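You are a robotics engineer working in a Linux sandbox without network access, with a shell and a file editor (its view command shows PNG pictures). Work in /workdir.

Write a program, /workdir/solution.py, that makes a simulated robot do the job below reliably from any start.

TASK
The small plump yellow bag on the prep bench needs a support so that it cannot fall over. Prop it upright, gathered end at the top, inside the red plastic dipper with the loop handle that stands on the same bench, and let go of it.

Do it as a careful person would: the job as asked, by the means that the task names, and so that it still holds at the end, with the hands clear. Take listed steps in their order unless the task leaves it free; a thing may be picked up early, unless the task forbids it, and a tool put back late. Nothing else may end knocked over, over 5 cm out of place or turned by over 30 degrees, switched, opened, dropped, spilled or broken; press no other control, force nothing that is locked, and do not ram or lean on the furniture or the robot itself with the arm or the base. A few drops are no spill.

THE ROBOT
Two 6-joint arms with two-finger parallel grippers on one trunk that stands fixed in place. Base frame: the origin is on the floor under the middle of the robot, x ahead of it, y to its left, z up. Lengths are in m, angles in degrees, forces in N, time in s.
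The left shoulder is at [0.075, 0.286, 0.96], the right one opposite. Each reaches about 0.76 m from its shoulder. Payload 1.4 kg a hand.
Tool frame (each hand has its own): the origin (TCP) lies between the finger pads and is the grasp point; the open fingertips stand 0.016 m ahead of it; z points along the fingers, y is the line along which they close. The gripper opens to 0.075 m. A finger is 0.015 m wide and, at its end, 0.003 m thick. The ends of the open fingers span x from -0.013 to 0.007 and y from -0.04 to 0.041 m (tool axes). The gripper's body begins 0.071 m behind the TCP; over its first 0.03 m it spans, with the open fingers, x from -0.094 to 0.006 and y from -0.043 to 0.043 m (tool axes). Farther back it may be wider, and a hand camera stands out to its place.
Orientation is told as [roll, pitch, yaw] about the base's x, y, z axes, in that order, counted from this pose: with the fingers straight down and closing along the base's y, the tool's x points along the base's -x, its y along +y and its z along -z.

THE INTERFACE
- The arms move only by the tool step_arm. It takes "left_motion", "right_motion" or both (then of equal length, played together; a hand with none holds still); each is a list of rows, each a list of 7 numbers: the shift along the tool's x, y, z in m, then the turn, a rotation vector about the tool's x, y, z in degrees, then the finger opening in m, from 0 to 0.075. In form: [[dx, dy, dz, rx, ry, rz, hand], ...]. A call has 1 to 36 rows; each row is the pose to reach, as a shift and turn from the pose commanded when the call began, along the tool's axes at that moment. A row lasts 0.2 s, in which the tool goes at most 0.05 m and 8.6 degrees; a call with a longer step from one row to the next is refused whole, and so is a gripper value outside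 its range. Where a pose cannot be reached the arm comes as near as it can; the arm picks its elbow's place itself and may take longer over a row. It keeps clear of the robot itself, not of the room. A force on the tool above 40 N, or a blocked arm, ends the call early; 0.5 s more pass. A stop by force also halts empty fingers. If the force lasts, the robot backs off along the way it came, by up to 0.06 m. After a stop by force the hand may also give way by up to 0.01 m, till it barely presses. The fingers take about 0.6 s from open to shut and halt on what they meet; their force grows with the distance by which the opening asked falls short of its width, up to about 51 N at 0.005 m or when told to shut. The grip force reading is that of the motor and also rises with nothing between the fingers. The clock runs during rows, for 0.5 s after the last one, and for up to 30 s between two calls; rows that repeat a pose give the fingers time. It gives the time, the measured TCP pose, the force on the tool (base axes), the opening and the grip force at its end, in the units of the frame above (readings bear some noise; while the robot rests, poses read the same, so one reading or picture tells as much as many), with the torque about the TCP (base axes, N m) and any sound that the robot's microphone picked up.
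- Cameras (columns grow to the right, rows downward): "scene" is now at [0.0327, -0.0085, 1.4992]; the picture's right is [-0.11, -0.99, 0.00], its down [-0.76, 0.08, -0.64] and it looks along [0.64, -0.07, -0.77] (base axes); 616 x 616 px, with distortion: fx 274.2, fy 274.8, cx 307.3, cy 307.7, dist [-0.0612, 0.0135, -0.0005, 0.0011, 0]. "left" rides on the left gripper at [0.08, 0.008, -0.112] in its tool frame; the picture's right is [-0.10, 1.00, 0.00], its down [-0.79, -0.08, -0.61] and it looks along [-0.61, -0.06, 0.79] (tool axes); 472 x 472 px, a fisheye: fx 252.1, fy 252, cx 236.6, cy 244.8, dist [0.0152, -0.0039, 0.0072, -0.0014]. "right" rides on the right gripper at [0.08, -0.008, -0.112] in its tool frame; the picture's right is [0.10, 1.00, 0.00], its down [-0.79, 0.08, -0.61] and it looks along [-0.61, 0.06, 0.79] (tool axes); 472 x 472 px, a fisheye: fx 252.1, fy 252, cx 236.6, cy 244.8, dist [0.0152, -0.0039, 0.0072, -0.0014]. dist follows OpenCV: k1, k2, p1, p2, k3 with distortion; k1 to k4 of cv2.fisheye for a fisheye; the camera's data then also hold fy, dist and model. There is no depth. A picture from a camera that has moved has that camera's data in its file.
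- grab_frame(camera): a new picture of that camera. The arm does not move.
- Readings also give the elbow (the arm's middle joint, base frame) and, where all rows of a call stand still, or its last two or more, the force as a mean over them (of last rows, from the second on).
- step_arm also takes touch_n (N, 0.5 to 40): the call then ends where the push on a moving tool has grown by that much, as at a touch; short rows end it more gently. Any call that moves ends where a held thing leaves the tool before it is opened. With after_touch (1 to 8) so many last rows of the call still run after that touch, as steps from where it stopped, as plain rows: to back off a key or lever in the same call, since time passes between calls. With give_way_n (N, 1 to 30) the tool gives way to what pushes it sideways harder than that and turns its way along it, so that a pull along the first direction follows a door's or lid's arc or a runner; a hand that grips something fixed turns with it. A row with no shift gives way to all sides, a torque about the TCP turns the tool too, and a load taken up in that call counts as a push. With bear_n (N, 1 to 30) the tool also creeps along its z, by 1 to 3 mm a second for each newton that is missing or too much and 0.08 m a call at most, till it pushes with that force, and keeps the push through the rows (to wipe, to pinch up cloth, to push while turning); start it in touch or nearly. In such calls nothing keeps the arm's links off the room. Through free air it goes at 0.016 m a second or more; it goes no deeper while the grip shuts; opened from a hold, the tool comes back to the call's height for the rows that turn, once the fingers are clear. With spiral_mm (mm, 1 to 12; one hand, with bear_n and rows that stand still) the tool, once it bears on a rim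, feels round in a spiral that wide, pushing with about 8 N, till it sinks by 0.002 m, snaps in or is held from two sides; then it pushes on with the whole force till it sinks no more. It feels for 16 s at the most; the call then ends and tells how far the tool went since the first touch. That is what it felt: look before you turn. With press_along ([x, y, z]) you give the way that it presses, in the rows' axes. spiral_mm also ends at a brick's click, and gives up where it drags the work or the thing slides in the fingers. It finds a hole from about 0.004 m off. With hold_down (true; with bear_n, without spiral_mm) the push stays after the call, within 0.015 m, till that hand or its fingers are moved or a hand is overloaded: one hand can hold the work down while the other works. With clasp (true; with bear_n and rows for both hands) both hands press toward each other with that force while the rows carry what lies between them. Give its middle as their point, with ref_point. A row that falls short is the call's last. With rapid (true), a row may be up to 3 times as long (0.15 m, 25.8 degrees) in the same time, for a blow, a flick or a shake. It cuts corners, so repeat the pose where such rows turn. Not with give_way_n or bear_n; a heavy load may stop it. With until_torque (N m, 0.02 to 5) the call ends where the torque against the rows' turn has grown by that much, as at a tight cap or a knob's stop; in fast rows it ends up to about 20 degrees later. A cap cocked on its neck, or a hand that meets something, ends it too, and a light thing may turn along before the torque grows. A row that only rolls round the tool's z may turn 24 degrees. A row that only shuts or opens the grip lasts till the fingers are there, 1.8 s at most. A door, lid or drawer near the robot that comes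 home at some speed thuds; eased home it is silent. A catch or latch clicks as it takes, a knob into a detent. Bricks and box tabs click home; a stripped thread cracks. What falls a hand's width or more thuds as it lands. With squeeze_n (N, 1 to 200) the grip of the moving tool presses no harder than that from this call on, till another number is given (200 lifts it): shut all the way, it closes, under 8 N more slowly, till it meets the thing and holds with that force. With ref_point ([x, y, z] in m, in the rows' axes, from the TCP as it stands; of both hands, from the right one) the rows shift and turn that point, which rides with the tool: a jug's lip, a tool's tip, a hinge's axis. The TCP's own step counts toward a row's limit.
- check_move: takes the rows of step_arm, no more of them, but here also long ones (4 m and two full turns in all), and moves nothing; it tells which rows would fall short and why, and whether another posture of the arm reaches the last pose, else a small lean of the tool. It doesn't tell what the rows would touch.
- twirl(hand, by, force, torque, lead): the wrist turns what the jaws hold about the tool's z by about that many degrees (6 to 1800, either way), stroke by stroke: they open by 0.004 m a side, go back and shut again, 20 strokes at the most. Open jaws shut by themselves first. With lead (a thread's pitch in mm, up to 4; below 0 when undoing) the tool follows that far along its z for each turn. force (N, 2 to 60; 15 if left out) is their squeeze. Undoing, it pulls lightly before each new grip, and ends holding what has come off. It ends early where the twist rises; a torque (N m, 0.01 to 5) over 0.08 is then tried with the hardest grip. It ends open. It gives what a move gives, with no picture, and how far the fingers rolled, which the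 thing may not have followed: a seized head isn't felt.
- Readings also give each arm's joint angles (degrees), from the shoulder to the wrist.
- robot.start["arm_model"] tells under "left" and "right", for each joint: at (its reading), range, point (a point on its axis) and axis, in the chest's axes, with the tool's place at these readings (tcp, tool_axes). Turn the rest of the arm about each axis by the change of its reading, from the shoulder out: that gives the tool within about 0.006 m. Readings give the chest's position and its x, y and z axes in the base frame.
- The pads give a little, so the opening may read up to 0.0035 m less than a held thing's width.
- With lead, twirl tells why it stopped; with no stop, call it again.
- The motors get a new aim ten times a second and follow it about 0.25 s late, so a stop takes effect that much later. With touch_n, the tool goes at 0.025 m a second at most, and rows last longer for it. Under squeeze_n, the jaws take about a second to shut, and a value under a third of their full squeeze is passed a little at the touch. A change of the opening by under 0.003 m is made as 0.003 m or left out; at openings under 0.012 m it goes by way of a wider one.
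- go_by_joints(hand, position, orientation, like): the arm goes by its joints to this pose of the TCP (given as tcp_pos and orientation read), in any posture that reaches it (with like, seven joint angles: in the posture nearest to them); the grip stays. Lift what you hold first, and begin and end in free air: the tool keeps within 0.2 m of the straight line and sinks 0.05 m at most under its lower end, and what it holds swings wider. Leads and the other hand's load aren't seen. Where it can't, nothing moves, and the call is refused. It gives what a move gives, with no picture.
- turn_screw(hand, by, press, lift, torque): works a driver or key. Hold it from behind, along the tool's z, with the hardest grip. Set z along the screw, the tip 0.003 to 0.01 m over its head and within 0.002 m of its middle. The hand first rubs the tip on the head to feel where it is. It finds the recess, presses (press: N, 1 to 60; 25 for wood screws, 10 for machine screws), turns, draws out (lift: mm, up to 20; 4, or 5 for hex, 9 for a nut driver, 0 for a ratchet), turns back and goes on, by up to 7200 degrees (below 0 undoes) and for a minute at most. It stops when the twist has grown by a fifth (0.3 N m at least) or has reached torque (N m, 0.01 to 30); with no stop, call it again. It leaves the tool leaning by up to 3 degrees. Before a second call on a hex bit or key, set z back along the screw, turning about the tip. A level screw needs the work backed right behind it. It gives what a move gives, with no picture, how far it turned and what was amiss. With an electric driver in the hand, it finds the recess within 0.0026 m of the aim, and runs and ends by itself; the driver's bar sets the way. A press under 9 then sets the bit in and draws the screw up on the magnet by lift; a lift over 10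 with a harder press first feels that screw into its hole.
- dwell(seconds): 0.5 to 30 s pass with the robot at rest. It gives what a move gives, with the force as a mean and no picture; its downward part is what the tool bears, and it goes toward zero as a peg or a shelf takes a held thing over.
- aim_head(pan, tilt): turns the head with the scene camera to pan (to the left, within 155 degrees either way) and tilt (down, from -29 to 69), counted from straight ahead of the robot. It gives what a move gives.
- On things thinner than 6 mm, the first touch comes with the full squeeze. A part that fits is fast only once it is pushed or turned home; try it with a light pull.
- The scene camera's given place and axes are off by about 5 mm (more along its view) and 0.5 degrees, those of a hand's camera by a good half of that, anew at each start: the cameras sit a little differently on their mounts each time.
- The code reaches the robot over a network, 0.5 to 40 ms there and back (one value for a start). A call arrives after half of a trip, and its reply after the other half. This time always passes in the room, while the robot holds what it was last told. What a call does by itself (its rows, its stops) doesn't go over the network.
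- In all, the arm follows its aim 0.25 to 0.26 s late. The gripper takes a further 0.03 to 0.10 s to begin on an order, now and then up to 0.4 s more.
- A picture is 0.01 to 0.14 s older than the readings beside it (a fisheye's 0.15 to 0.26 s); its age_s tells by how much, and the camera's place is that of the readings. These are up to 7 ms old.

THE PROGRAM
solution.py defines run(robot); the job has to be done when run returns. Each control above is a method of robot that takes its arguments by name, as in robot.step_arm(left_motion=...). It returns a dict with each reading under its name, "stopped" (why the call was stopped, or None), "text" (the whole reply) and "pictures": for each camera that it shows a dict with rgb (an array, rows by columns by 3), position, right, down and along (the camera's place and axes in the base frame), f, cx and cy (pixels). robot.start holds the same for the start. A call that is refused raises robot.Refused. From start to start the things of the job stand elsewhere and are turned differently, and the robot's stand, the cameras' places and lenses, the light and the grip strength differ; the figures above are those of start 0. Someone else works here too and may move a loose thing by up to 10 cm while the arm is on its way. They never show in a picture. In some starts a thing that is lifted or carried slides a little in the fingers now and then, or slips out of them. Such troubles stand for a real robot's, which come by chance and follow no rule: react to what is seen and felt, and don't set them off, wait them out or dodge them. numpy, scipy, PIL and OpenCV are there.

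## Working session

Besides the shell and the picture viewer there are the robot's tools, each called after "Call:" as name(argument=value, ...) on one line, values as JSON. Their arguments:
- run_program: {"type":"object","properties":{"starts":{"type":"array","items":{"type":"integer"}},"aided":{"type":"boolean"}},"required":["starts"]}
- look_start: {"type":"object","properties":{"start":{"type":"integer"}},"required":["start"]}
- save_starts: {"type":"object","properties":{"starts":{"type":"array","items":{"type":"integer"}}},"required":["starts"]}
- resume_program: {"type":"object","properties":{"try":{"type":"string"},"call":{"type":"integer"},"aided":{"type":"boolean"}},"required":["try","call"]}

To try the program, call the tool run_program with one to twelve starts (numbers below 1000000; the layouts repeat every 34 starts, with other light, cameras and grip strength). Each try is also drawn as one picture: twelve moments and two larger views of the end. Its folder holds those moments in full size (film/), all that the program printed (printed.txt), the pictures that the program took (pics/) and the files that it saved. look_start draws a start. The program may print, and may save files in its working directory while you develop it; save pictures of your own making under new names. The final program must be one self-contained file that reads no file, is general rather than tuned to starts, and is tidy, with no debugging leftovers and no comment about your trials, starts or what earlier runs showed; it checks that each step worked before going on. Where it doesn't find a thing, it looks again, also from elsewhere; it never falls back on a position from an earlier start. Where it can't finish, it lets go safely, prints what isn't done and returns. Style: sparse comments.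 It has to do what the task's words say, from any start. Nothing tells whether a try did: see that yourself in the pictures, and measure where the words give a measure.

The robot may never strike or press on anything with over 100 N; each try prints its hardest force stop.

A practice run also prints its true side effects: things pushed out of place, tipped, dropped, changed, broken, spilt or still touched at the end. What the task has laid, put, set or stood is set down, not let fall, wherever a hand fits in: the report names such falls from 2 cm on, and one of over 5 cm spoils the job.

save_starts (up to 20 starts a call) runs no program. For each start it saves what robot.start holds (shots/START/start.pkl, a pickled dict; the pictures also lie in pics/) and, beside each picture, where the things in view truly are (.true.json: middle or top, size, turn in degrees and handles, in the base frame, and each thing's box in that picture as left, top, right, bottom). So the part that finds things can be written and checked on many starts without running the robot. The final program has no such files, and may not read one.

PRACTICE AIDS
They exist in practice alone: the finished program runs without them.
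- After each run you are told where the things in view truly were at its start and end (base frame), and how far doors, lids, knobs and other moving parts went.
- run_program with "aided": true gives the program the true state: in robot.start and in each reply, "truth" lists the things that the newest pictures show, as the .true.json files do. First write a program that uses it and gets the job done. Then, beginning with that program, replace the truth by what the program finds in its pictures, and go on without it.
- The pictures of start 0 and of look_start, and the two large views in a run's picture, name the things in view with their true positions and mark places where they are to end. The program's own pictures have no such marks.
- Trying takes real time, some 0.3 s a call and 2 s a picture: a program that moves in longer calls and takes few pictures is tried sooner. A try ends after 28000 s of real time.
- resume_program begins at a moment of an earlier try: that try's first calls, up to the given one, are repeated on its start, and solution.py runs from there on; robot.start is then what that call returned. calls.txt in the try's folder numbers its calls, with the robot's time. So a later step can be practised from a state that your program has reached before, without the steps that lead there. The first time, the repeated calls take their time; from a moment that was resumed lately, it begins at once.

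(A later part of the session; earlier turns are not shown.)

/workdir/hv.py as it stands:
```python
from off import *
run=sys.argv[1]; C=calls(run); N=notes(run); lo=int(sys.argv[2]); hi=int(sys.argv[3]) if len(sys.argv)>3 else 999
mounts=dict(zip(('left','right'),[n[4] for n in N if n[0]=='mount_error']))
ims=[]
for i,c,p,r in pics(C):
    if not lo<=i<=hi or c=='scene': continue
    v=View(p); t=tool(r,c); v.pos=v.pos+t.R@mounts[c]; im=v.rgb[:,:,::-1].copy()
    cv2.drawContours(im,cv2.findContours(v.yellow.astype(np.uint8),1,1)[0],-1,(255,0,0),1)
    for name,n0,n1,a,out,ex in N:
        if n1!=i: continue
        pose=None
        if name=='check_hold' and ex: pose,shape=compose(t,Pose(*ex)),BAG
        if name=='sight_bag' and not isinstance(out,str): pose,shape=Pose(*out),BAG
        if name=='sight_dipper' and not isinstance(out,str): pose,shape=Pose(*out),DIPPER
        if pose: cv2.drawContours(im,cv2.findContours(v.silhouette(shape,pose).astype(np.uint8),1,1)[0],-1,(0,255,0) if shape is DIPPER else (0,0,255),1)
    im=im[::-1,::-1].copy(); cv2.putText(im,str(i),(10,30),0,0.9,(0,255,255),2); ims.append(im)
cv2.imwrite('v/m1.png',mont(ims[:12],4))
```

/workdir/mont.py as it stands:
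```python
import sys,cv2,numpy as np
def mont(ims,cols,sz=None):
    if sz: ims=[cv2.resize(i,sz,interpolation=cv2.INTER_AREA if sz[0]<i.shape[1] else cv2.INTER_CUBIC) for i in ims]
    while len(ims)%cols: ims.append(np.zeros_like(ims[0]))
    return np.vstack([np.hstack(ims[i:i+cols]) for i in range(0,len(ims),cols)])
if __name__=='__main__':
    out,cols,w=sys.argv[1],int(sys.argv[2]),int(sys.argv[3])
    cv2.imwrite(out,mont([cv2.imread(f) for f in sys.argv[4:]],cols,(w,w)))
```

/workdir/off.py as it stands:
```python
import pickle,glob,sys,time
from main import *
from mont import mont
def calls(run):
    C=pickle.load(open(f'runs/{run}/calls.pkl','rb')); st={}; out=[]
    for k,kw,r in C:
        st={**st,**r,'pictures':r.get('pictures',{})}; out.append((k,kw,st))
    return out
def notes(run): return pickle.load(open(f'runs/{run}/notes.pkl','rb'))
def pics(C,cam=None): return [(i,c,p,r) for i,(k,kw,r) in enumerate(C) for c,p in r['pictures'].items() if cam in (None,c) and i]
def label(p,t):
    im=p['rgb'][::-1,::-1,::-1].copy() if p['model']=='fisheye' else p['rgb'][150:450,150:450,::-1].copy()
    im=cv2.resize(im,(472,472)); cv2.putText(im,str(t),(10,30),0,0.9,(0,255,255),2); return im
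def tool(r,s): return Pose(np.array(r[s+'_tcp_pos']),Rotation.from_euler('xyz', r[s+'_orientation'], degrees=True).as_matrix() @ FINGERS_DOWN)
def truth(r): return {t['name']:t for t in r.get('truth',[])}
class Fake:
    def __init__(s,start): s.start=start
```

View /workdir/v/m1.png

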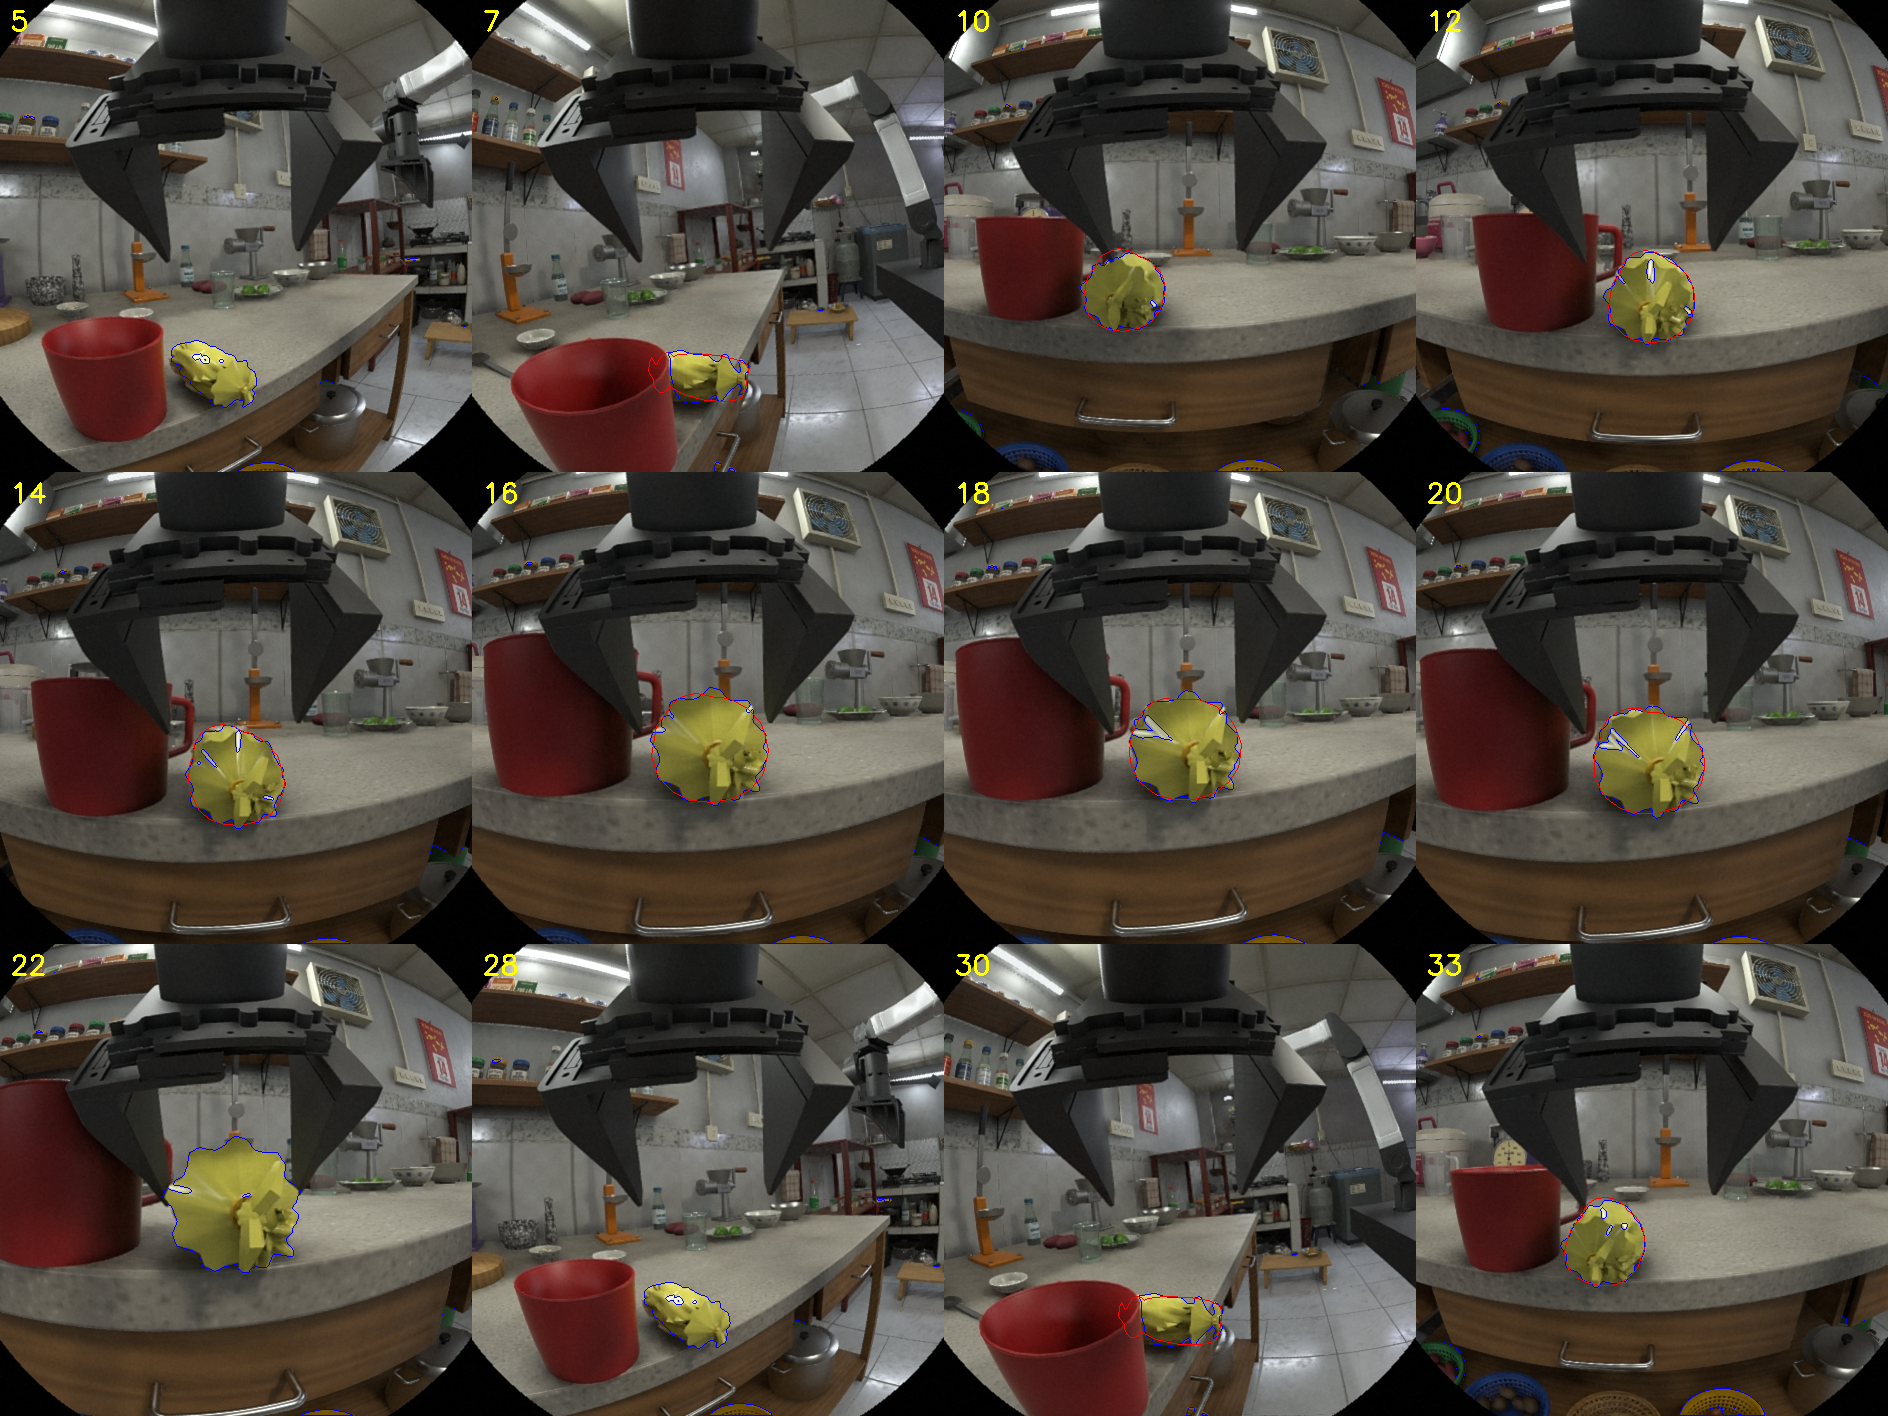

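```bash
cd /workdir && python3 - <<'E'
from off import *
C=calls('020_start15')
for i in list(range(18,42))+list(range(62,66))+list(range(79,89)):
    k,kw,r=C[i]
    if k!='grab_frame': print(i,k,r['t'],r['right_tcp_pos'],r['right_opening'],r['right_grasp_force'],r['stopped'],[l for l in r['text'].split('\n') if 'sound' in l or 'note' in l], r['right_joint angles'] if i>78 else '')
E
python3 hv.py 020_start15 16 62
```

```text
19 step_arm 65.5 [0.5687, -0.2933, 0.8287] 0.075 0.0 None [] 
20 step_arm 68.0 [0.5701, -0.2939, 0.829] 0.0685 15.2 None [] 
21 step_arm 69.9 [0.575, -0.2938, 0.8607] 0.0498 16.2 stopped in row 3 (right hand): the held thing left the tool; the commanded pose is now the measured one [] 
22 step_arm 71.4 [0.575, -0.2937, 0.8608] 0.0497 15.9 None [] 
24 step_arm 73.8 [0.5739, -0.2939, 0.9028] 0.0202 0.2 stopped in row 4 (right hand): the held thing left the tool; the commanded pose is now the measured one [] 
25 step_arm 75.1 [0.574, -0.2939, 0.8979] 0.0 6.3 None [] 
26 step_arm 76.2 [0.5741, -0.2953, 0.8979] 0.0 5.9 None [] 
27 step_arm 77.3 [0.5726, -0.294, 0.891] 0.0 5.6 None [] 
28 step_arm 78.4 [0.574, -0.2949, 0.8867] 0.0 6.3 None [] 
29 step_arm 79.6 [0.5737, -0.2933, 0.8832] 0.0 6.4 None [] 
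30 step_arm 80.7 [0.5736, -0.2951, 0.8761] 0.0 6.4 None [] 
31 step_arm 81.8 [0.5737, -0.2929, 0.8726] 0.0 6.1 None [] 
32 step_arm 82.9 [0.5734, -0.2949, 0.8707] 0.0 6.6 None [] 
33 step_arm 84.0 [0.5763, -0.2928, 0.8687] 0.0 5.7 None [] 
34 step_arm 85.2 [0.5759, -0.2943, 0.8683] 0.0 6.0 None [] 
35 step_arm 86.3 [0.5772, -0.294, 0.868] 0.0 5.8 None [] 
36 step_arm 87.4 [0.5763, -0.2947, 0.8679] 0.0 6.3 None [] 
38 step_arm 89.3 [0.5655, -0.2932, 0.8546] 0.075 0.0 None [] 
39 step_arm 91.3 [0.5754, -0.2968, 0.8764] 0.075 0.1 None [] 
40 step_arm 92.4 [0.5754, -0.2968, 0.8764] 0.075 0.1 None [] 
41 step_arm 94.5 [0.562, -0.3248, 0.914] 0.075 0.1 None [] 
62 step_arm 118.4 [0.575, -0.2814, 0.83] 0.075 0.1 None [] 
63 step_arm 121.1 [0.5775, -0.2825, 0.8306] 0.0662 14.4 None [] 
64 step_arm 122.8 [0.5745, -0.2821, 0.8556] 0.066 14.8 None [] 
65 step_arm 125.5 [0.5751, -0.2827, 0.979] 0.0662 14.5 None [] 
79 step_arm 149.8 [0.5507, -0.141, 0.8584] 0.0653 16.1 None [] [0.0, 54.9, 0.0, 76.7, 39.1, 36.7, 102.1]
81 step_arm 151.9 [0.5508, -0.1411, 0.8586] 0.075 0.1 None [] [0.0, 54.9, 0.0, 76.7, 39.1, 36.7, 102.1]
82 step_arm 153.5 [0.5434, -0.1434, 0.8651] 0.075 0.1 None [] [-0.2, 52.4, 0.0, 79.3, 39.4, 37.6, 101.8]
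83 step_arm 154.6 [0.5452, -0.143, 0.87] 0.075 0.1 None [] [-0.2, 52.4, 0.0, 78.3, 40.2, 37.0, 101.4]
84 step_arm 155.7 [0.5452, -0.143, 0.87] 0.075 0.0 None [] [-0.2, 52.4, 0.0, 78.3, 40.2, 37.0, 101.4]
85 step_arm 157.8 [0.5398, -0.1778, 0.9027] 0.075 0.1 None [] [-4.6, 50.4, 0.0, 73.8, 53.3, 36.4, 93.4]
86 step_arm 159.8 [0.5028, -0.2379, 1.0015] 0.075 0.1 None [] [-12.9, 41.5, 0.0, 66.9, 80.2, 36.7, 79.7]
87 go_by_joints 161.1 [0.3341, -0.4296, 1.038] 0.075 0.0 None [] [-24.3, 8.7, 0.0, 80.9, 81.2, 85.6, -24.2]
```

View /workdir/v/m1.png

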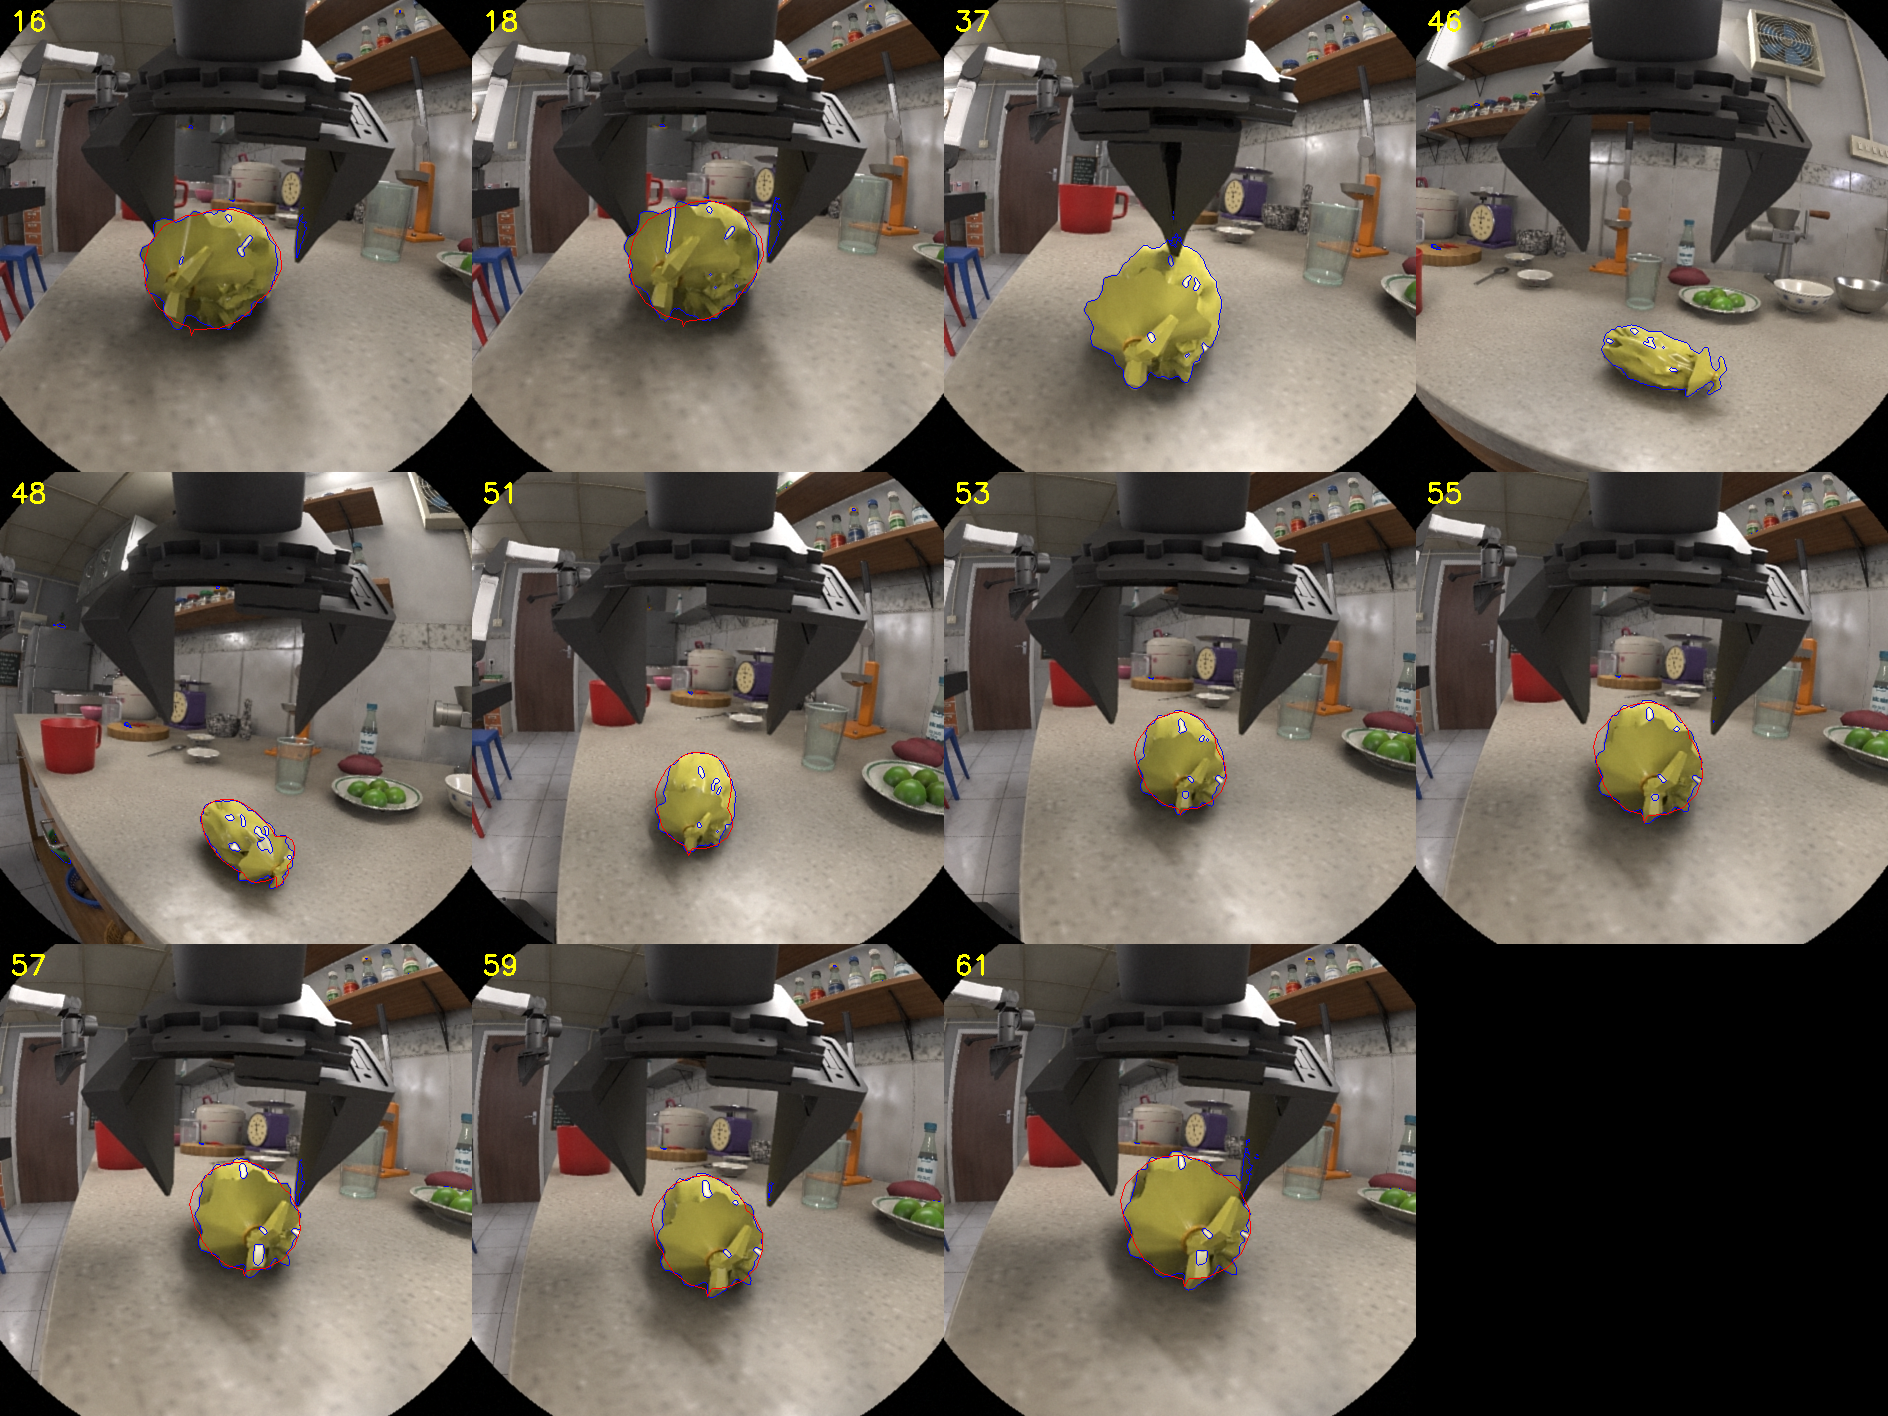

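```bash
cd /workdir && wc -l main.py && sed -n 1,420p main.py
```

```text
1007 main.py
"""Stand the yellow bag upright inside the red dipper."""
from collections import namedtuple
from itertools import product

import cv2
import numpy as np
from scipy import ndimage
from scipy.optimize import least_squares
from scipy.spatial.transform import Rotation

UP = np.array([0.0, 0.0, 1.0])
FINGERS_DOWN = np.diag([-1.0, 1.0, -1.0])
OPEN = 0.075
SQUEEZE = 18
BENCH = 0.80
BAG_MID = 0.05          # a bag's pose is told at this height over its foot
BAG_THICK = 0.056
DIPPER_HEIGHT = 0.09    # a dipper's pose is told at the middle of its rim
DIPPER_DEPTH = 0.086
FRICTION = np.radians([0.2, 0.55, 0.42, 0.33, 0.33, 0.2])   # how far each joint trails its aim
SAG = np.radians([1.6, 1.6, 1.6, 10, 10, 10])                # its give under the bag, per metre of lever

Pose = namedtuple('Pose', 'pos R')
Fit = namedtuple('Fit', 'pose cost share')
Grasp = namedtuple('Grasp', 'arm heading lean height axis', defaults=[UP])


class Trouble(Exception):
    """A step did not work; the job goes on from a new look at the bench."""


# ---------------------------------------------------------------- geometry

def first(pair):
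    return pair[0]


def turn(vector):
    return cv2.Rodrigues(np.asarray(vector, float))[0]


def turn_vector(R):
    return Rotation.from_matrix(R).as_rotvec()


def yaw(degrees):
    return turn(UP * np.radians(degrees))


def unit(v):
    return v / np.linalg.norm(v)


def angle(a, b):
    return np.degrees(np.arccos(np.clip(unit(a) @ unit(b), -1, 1)))


def align(a, b):
    axis = np.cross(a, b)
    return turn(axis / (np.linalg.norm(axis) + 1e-12) * np.radians(angle(a, b)))


def bearing(v):
    return np.degrees(np.arctan2(v[1], v[0]))


def level(heading):
    return yaw(heading)[:, 0]


def apart(a, b):
    return np.hypot(*(a - b)[:2])


def tool_axes(heading, lean):
    """The fingers lean from straight down toward the heading and close level."""
    return yaw(heading) @ turn([0, -np.radians(lean), 0]) @ FINGERS_DOWN


def moved(pose, shift):
    return Pose(pose.pos + shift, pose.R)


def at_level(pose, z):
    return Pose(np.r_[pose.pos[:2], z], pose.R)


def backed(pose, distance):
    return moved(pose, -distance * pose.R[:, 2])


def compose(frame, local):
    return Pose(frame.pos + frame.R @ local.pos, frame.R @ local.R)


def relative(frame, pose):
    return Pose(frame.R.T @ (pose.pos - frame.pos), frame.R.T @ pose.R)


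def between(a, b, k):
    return Pose(a.pos + k * (b.pos - a.pos), a.R @ turn(k * turn_vector(a.R.T @ b.R)))


def placed(points, pose):
    return np.asarray(points) @ pose.R.T + pose.pos


def circle(n):
    a = np.linspace(0, 2 * np.pi, n, endpoint=False)
    return np.c_[np.cos(a), np.sin(a)]


def ring(z, a, b, x=0.0, n=16):
    return np.c_[circle(n) * [a, b] + [x, 0], np.full(n, z)]


# Shapes are lists of convex parts. The bag: body, frill and knot; it is narrowest along its y.
BAG = [part - BAG_MID * UP for part in (
    np.vstack([ring(0, .0255, .020), ring(.014, .030, .0257), ring(.04, .034, .028),
               ring(.07, .033, .026), ring(.09, .0256, .0224), ring(.1085, .006, .010, -.010)]),
    np.vstack([ring(.102, .028, .028, .009), ring(.117, .004, .004, .009)]),
    np.vstack([ring(.1205, .002, .02, .009, 4), ring(.125, .005, .011, .009, 4), [[.009, 0, .113]]]))]
FRILL = np.array([.009, 0, .102])
DIPPER = [np.vstack([ring(-k * DIPPER_HEIGHT, .06 - .01 * k, .06 - .01 * k, n=32) for k in np.linspace(0, 1, 5)])]
RIM = [ring(0, .06, .06, n=32)]
HANDLE = np.array([[.07, 0, -.01], [.085, 0, -.01], [.1, 0, -.012], [.103, 0, -.035], [.1, 0, -.058], [.08, 0, -.06]])
FINGER = np.array([[.007, 0, .017], [-.013, 0, .017], [.007, .004, .017],
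                   [.008, .03, -.071], [-.094, .03, -.071], [-.094, 0, -.071]])
FINGER_EDGES = (([-.0064, .0375, .012], [-.028, .0375, -.018], -1), ([.006, .0413, .012], [.006, .0445, -.006], 1))
HAND_CAMERA = [.085, 0, -.118, .022]
HAND_BALLS = np.array([HAND_CAMERA, [.04, 0, -.14, .015], [0, 0, -.08, .01]] + [
    [0, side * y, z, .008] for side in (-1, 1) for y, z in ((.036, .01), (.044, -.03), (.056, -.07))] + [
    [-.085, side * .04, -.08, .012] for side in (-1, 1)])


def standing(pos, R, base=BENCH):
    return Pose(np.r_[pos[:2], base + BAG_MID], R)


def lying(pos, heading, side):
    """The bag on one of its flat sides, with the gathered end toward the heading."""
    return Pose(np.r_[pos[:2], BENCH + BAG_THICK / 2], yaw(heading) @ turn([0, np.pi / 2, 0]) @ yaw(90 * side))


def stands(bag):
    return angle(bag.R[:, 2], UP) < 45


def levelled(pose):
    if stands(pose):
        return Pose(pose.pos, yaw(bearing(pose.R[:, 0])))
    return Pose(pose.pos, lying(pose.pos, bearing(pose.R[:, 2]), np.sign(pose.R[2, 1])).R)


def clearance(tool, dipper, balls=HAND_BALLS):
    p = placed(balls[:, :3], tool)
    solids = [(dipper.pos, 0.06)] + [(h, 0.012) for h in placed(HANDLE, dipper)]
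    return min(np.min(np.hypot(np.maximum(0, np.hypot(*(p - c)[:, :2].T) - r),
                               np.maximum(0, p[:, 2] - dipper.pos[2])) - balls[:, 3]) for c, r in solids)


# ---------------------------------------------------------------- seeing

NORMALS = circle(48)


def disc(radius):
    return cv2.getStructuringElement(cv2.MORPH_ELLIPSE, (2 * radius + 1,) * 2)


def grown(mask, radius):
    return cv2.dilate(mask.astype(np.uint8), disc(radius)) > 0


def opened(mask, radius):
    return cv2.morphologyEx(mask.astype(np.uint8), cv2.MORPH_OPEN, disc(radius)) > 0


def blobs(mask, gap, least):
    labels = ndimage.label(grown(mask, gap))[0] * mask
    sizes = np.bincount(labels.ravel())
    return [labels == i for i in np.argsort(-sizes)[:12] if i and sizes[i] >= least]


def centroid(mask):
    return np.array(ndimage.center_of_mass(mask))[::-1]


class View:
    """One picture with its camera, and its yellow and red pixels."""

    def __init__(self, picture):
        self.rgb = np.ascontiguousarray(picture['rgb'])
        self.pos = np.array(picture['position'], float)
        self.R = Rotation.from_matrix(np.array([picture[k] for k in ('right', 'down', 'along')]).T).as_matrix()
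        self.f = np.array([picture['f'], picture.get('fy', picture['f'])])
        self.c = np.array([picture['cx'], picture['cy']])
        self.dist = np.array(picture.get('dist', np.zeros(5)), float)
        self.fisheye = picture.get('model') == 'fisheye'
        self.hidden = np.ones(self.rgb.shape[:2], bool)
        self.hidden[3:-3, 3:-3] = False
        smooth = cv2.GaussianBlur(self.rgb.astype(np.float32), (0, 0), 0.7)
        high, low = smooth.max(2), smooth.min(2)
        grey = smooth[(high > 30) & (high < 240) & (high - low < 0.35 * high)]
        self.colour = smooth / np.median(grey / grey.mean(1, keepdims=True), 0)
        r, g, b = np.moveaxis(self.colour, 2, 0)
        self.yellow = np.minimum(r, g) - b - np.maximum(r - g, 2 * (g - r)) > 0.2 * (np.maximum(r, g) + 12)
        self.red = r - np.maximum(g, b) - np.abs(g - b) > 0.33 * (r + 15)

    def project(self, points):
        p = (np.asarray(points, float) - self.pos) @ self.R
        k = self.dist
        if self.fisheye:
            r = np.hypot(p[..., 0], p[..., 1]) + 1e-12
            a = np.arctan2(r, p[..., 2])
            s = a * a
            xy = p[..., :2] * (a * (1 + s * (k[0] + s * (k[1] + s * (k[2] + s * k[3])))) / r)[..., None]
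        else:
            x, y = p[..., 0] / p[..., 2], p[..., 1] / p[..., 2]
            s = x * x + y * y
            g = 1 + s * (k[0] + s * (k[1] + s * k[4]))
            xy = np.stack([x * g + 2 * k[2] * x * y + k[3] * (s + 2 * x * x),
                           y * g + 2 * k[3] * x * y + k[2] * (s + 2 * y * y)], -1)
        return xy * self.f + self.c

    def ray(self, pixel):
        K = np.array([[self.f[0], 0, self.c[0]], [0, self.f[1], self.c[1]], [0, 0, 1]])
        undistort = cv2.fisheye.undistortPoints if self.fisheye else cv2.undistortPoints
        return unit(self.R @ np.r_[undistort(np.array([[pixel]], float), K, self.dist).ravel(), 1])

    def at_height(self, pixel, z):
        d = self.ray(pixel)
        return self.pos + d * (z - self.pos[2]) / min(d[2], -1e-3)

    def sample(self, image, points):
        u = self.project(points)
        return ndimage.map_coordinates(image.astype(np.float32), [u[..., 1], u[..., 0]], order=1)

    def silhouette(self, shape, pose):
        mask = np.zeros(self.rgb.shape[:2], np.uint8)
        for part in shape:
            pixels = np.clip(self.project(placed(part, pose)), -2000, 2000).round().astype(np.int32)
            cv2.fillConvexPoly(mask, cv2.convexHull(pixels), 1)
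        return mask > 0

    def outline(self, mask, hidden=False, n=100):
        contours = cv2.findContours(mask.astype(np.uint8), cv2.RETR_EXTERNAL, cv2.CHAIN_APPROX_NONE)[0]
        points = np.vstack([np.zeros((0, 1, 2), int), *contours])[:, 0]
        points = points[~(self.hidden | hidden)[points[:, 1], points[:, 0]]]
        return points[np.linspace(0, len(points) - 1, min(n, len(points))).astype(int)].astype(float)

    def fit(self, shape, points, guess, shift, swing, rough=False):
        """The pose whose silhouette runs through the points.

        shift and swing are the guess's likely errors, along and about (depth, across, up).
        """
        if len(points) < 15:
            return Fit(guess, np.inf, 0.0)
        frame = yaw(bearing(guess.pos - self.pos))
        shift, swing = frame * shift, frame * np.radians(swing)
        along = points @ NORMALS.T
        grain = 1.5 if self.fisheye else 0.8

        def pose(x):
            return Pose(guess.pos + shift @ x[:3], turn(swing @ x[3:]) @ guess.R)

        def misses(x):
            p = pose(x)
            gaps = [(along - (self.project(placed(part, p)) @ NORMALS.T).max(0)).max(1) for part in shape]
            return (np.min(gaps, 0) + 0.5) / grain

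        def softened(x, give):
            m = misses(x)
            return np.r_[np.sign(m) * give * np.sqrt(np.log1p((m / give) ** 2)), x]

        x = np.zeros(6)
        for give in (8, 1) if rough else (1,):
            result = least_squares(softened, x, args=(give,), max_nfev=25, ftol=1e-4)
            x = result.x
        return Fit(pose(x), result.cost, np.mean(np.abs(misses(x)) < 2))


def mount_error(view, tool):
    """How far a hand camera sits from its given place (tool axes), from the open fingers' edges."""
    image = cv2.GaussianBlur(np.minimum(view.rgb.max(2), 130).astype(np.float32), (0, 0), 1)
    best = np.zeros(3)
    for step in (0.0012, 0.0003):
        offsets = best + step * np.mgrid[-5:6, -5:6, -5:6].reshape(3, -1).T
        contrast = 0
        for a, b, outward in FINGER_EDGES:
            for side in (-1, 1):
                edge = np.linspace(a, b, 12) * [1, side, 1] - offsets[:, None]
                across = np.array([0, side * outward * 0.0009, 0])
                contrast += (view.sample(image, placed(edge + across, tool))
                             - view.sample(image, placed(edge - across, tool))).mean(1) / 4
        best = offsets[np.argmax(contrast)]
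    return best if contrast.max() > 10 else np.zeros(3)


def over_bench(pos):
    return 0.4 < pos[0] < 0.95 and abs(pos[1]) < 0.6


def dipper_outline(view, red, distance):
    """The outline of the dipper's body, without the handle, and its middle."""
    body = opened(red | view.yellow, round(view.f[0] * 0.009 / max(distance - 0.05, 0.06)))
    if not (body & red).any():
        return np.zeros((0, 2)), centroid(red)
    return view.outline(red, grown(view.yellow, 6 if view.fisheye else 3) | ~grown(body, 2), 150), centroid(body & red)


def find_dipper(view):
    """The dipper in an overview; its x points along the handle."""
    best = None
    for blob in blobs(view.red, 1, 200):
        points, middle = dipper_outline(view, blob, np.linalg.norm(view.at_height(centroid(blob), BENCH) - view.pos))
        guess = Pose(np.r_[view.at_height(middle, BENCH + 0.05)[:2], BENCH + DIPPER_HEIGHT], np.eye(3))
        if not over_bench(guess.pos):
            continue
        fit = view.fit(DIPPER, points, guess, [.03, .03, .002], 0.4, rough=True)
        inside = view.silhouette(DIPPER, fit.pose)
        overlap = (inside & (blob | view.yellow)).sum() / (inside | blob).sum()
        if overlap > 0.7 and (best is None or overlap > best[0]):
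            best = overlap, fit.pose.pos, grown(inside, 2)
    if best is None:
        return None
    _, pos, inside = best
    evidence = cv2.GaussianBlur(grown(view.red, 1) * np.where(inside, 0.4, 1.0), (0, 0), 1)
    poses = [Pose(pos, yaw(a)) for a in range(0, 360, 5)]
    scores = [view.sample(evidence, placed(HANDLE, p)).sum() for p in poses]
    return poses[np.argmax(ndimage.gaussian_filter1d(scores, 1, mode='wrap'))]


def likeliest(view, blob, guesses, hidden, shift, swing):
    """How well the bag can cover the blob, and the pose in which it does."""
    points = view.outline(blob, hidden)
    options = []
    for guess in guesses:
        pose = view.fit(BAG, points, guess, shift, swing, rough=True).pose
        inside = view.silhouette(BAG, pose)
        options.append(((inside & blob).sum() / ((inside & ~hidden) | blob).sum(), pose))
    return max(options, key=first)


def bag_inside(view, blob, dipper):
    wall = grown(view.silhouette(DIPPER, dipper) & ~view.silhouette(RIM, dipper), 8 if view.fisheye else 3)
    guesses = [compose(dipper, standing(np.zeros(3), yaw(a), -DIPPER_DEPTH)) for a in range(0, 360, 45)]
    return likeliest(view, blob, guesses, wall | view.hidden, [.01, .01, .002], [6, 2, 15])


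def find_bag(view, dipper):
    """The poses that the bag may have: from afar, lying in the line of sight looks like standing."""
    options = []
    hidden = grown(view.silhouette(DIPPER, dipper), 2) | view.hidden
    for blob in blobs(view.yellow, 1, 60):
        high, low = (view.at_height(centroid(blob), BENCH + z) for z in (0.06, BAG_THICK / 2))
        if view.silhouette(RIM, dipper)[blob].mean() > 0.3:
            options.append(bag_inside(view, blob, dipper))
        elif over_bench(high):
            guesses = [standing(high, yaw(a)) for a in range(0, 360, 90)]
            options.append(likeliest(view, blob, guesses, hidden, [.03, .03, .002], [1, 1, 45]))
            guesses = [lying(low, a, 1) for a in range(0, 360, 45)]
            options.append(likeliest(view, blob, guesses, hidden, [.03, .03, .002], [3, 3, 20]))
    options.sort(key=first, reverse=True)
    return [levelled(pose) for overlap, pose in options
            if overlap > max(0.55, options[0][0] - 0.15) and apart(pose.pos, options[0][1].pos) < 0.07]


def bag_outline(view, guess, hidden=False):
    """The bag's outline in a hand picture, and the guess shifted onto it."""
    expected = view.silhouette(BAG, guess) & ~view.hidden & ~np.asarray(hidden)
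    found = blobs(view.yellow, 2, max(200, 0.25 * expected.sum()))
    if not found or not expected.any():
        raise Trouble('the hand camera does not see the bag')
    blob = min(found, key=lambda b: np.linalg.norm(centroid(b) - centroid(expected)) / np.sqrt(b.sum()))
    blob = cv2.morphologyEx(blob.astype(np.uint8), cv2.MORPH_CLOSE, disc(4)) > 0
    swing = align(view.ray(centroid(expected)), view.ray(centroid(blob)))
    return view.outline(blob, hidden), Pose(view.pos + swing @ (guess.pos - view.pos), guess.R)


def sight_bag(view, guess):
    points, guess = bag_outline(view, guess)
    fit = view.fit(BAG, points, guess, 0.03, [3, 0.4, 3], rough=True)
    if fit.share < 0.5:
        raise Trouble('the bag does not look as expected')
    return fit.pose


def best_turn(views, guess):
    """The bag, turned as several hand pictures show it, and the cost of that."""
    if stands(guess):
        turns = [yaw(a) for a in range(0, 360, 15)]
    else:
        turns = [yaw(a + end) @ guess.R @ yaw(side) for a in range(-24, 25, 12) for end in (0, 180) for side in (0, 180)]
    costs = 0
    for view in views:
        points, shifted = bag_outline(view, guess)
        pos = view.fit(BAG, points, shifted, 0.03, [3, 1, 0.1], rough=True).pose.pos
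        costs = costs + np.array([view.fit(BAG, points, Pose(pos, R), 0.03, [3, 2, 0.1]).cost for R in turns])
    return costs.min(), Pose(guess.pos, turns[np.argmin(costs)])


def sight_dipper(view, guess):
    near = grown(view.silhouette(DIPPER, guess), 60)
    found = blobs(view.red, 1, 150)
    if not found:
        raise Trouble('the hand camera does not see the dipper')
    red = sum((b for b in found if b.sum() > 0.15 * found[0].sum() and (b & near).any()), found[0])
    distance = np.linalg.norm(guess.pos - 0.04 * UP - view.pos)
    points, middle = dipper_outline(view, red, distance)
    places = guess.pos, view.pos + view.ray(middle) * distance + 0.04 * UP
    fit = min((view.fit(DIPPER, points, Pose(pos, levelled(guess).R), 0.03, [2, 2, 0.1], rough=True) for pos in places),
              key=lambda f: f.cost)
    if fit.share < 0.5:
        raise Trouble('the dipper does not look as expected')
    return fit.pose


# ---------------------------------------------------------------- moving
```

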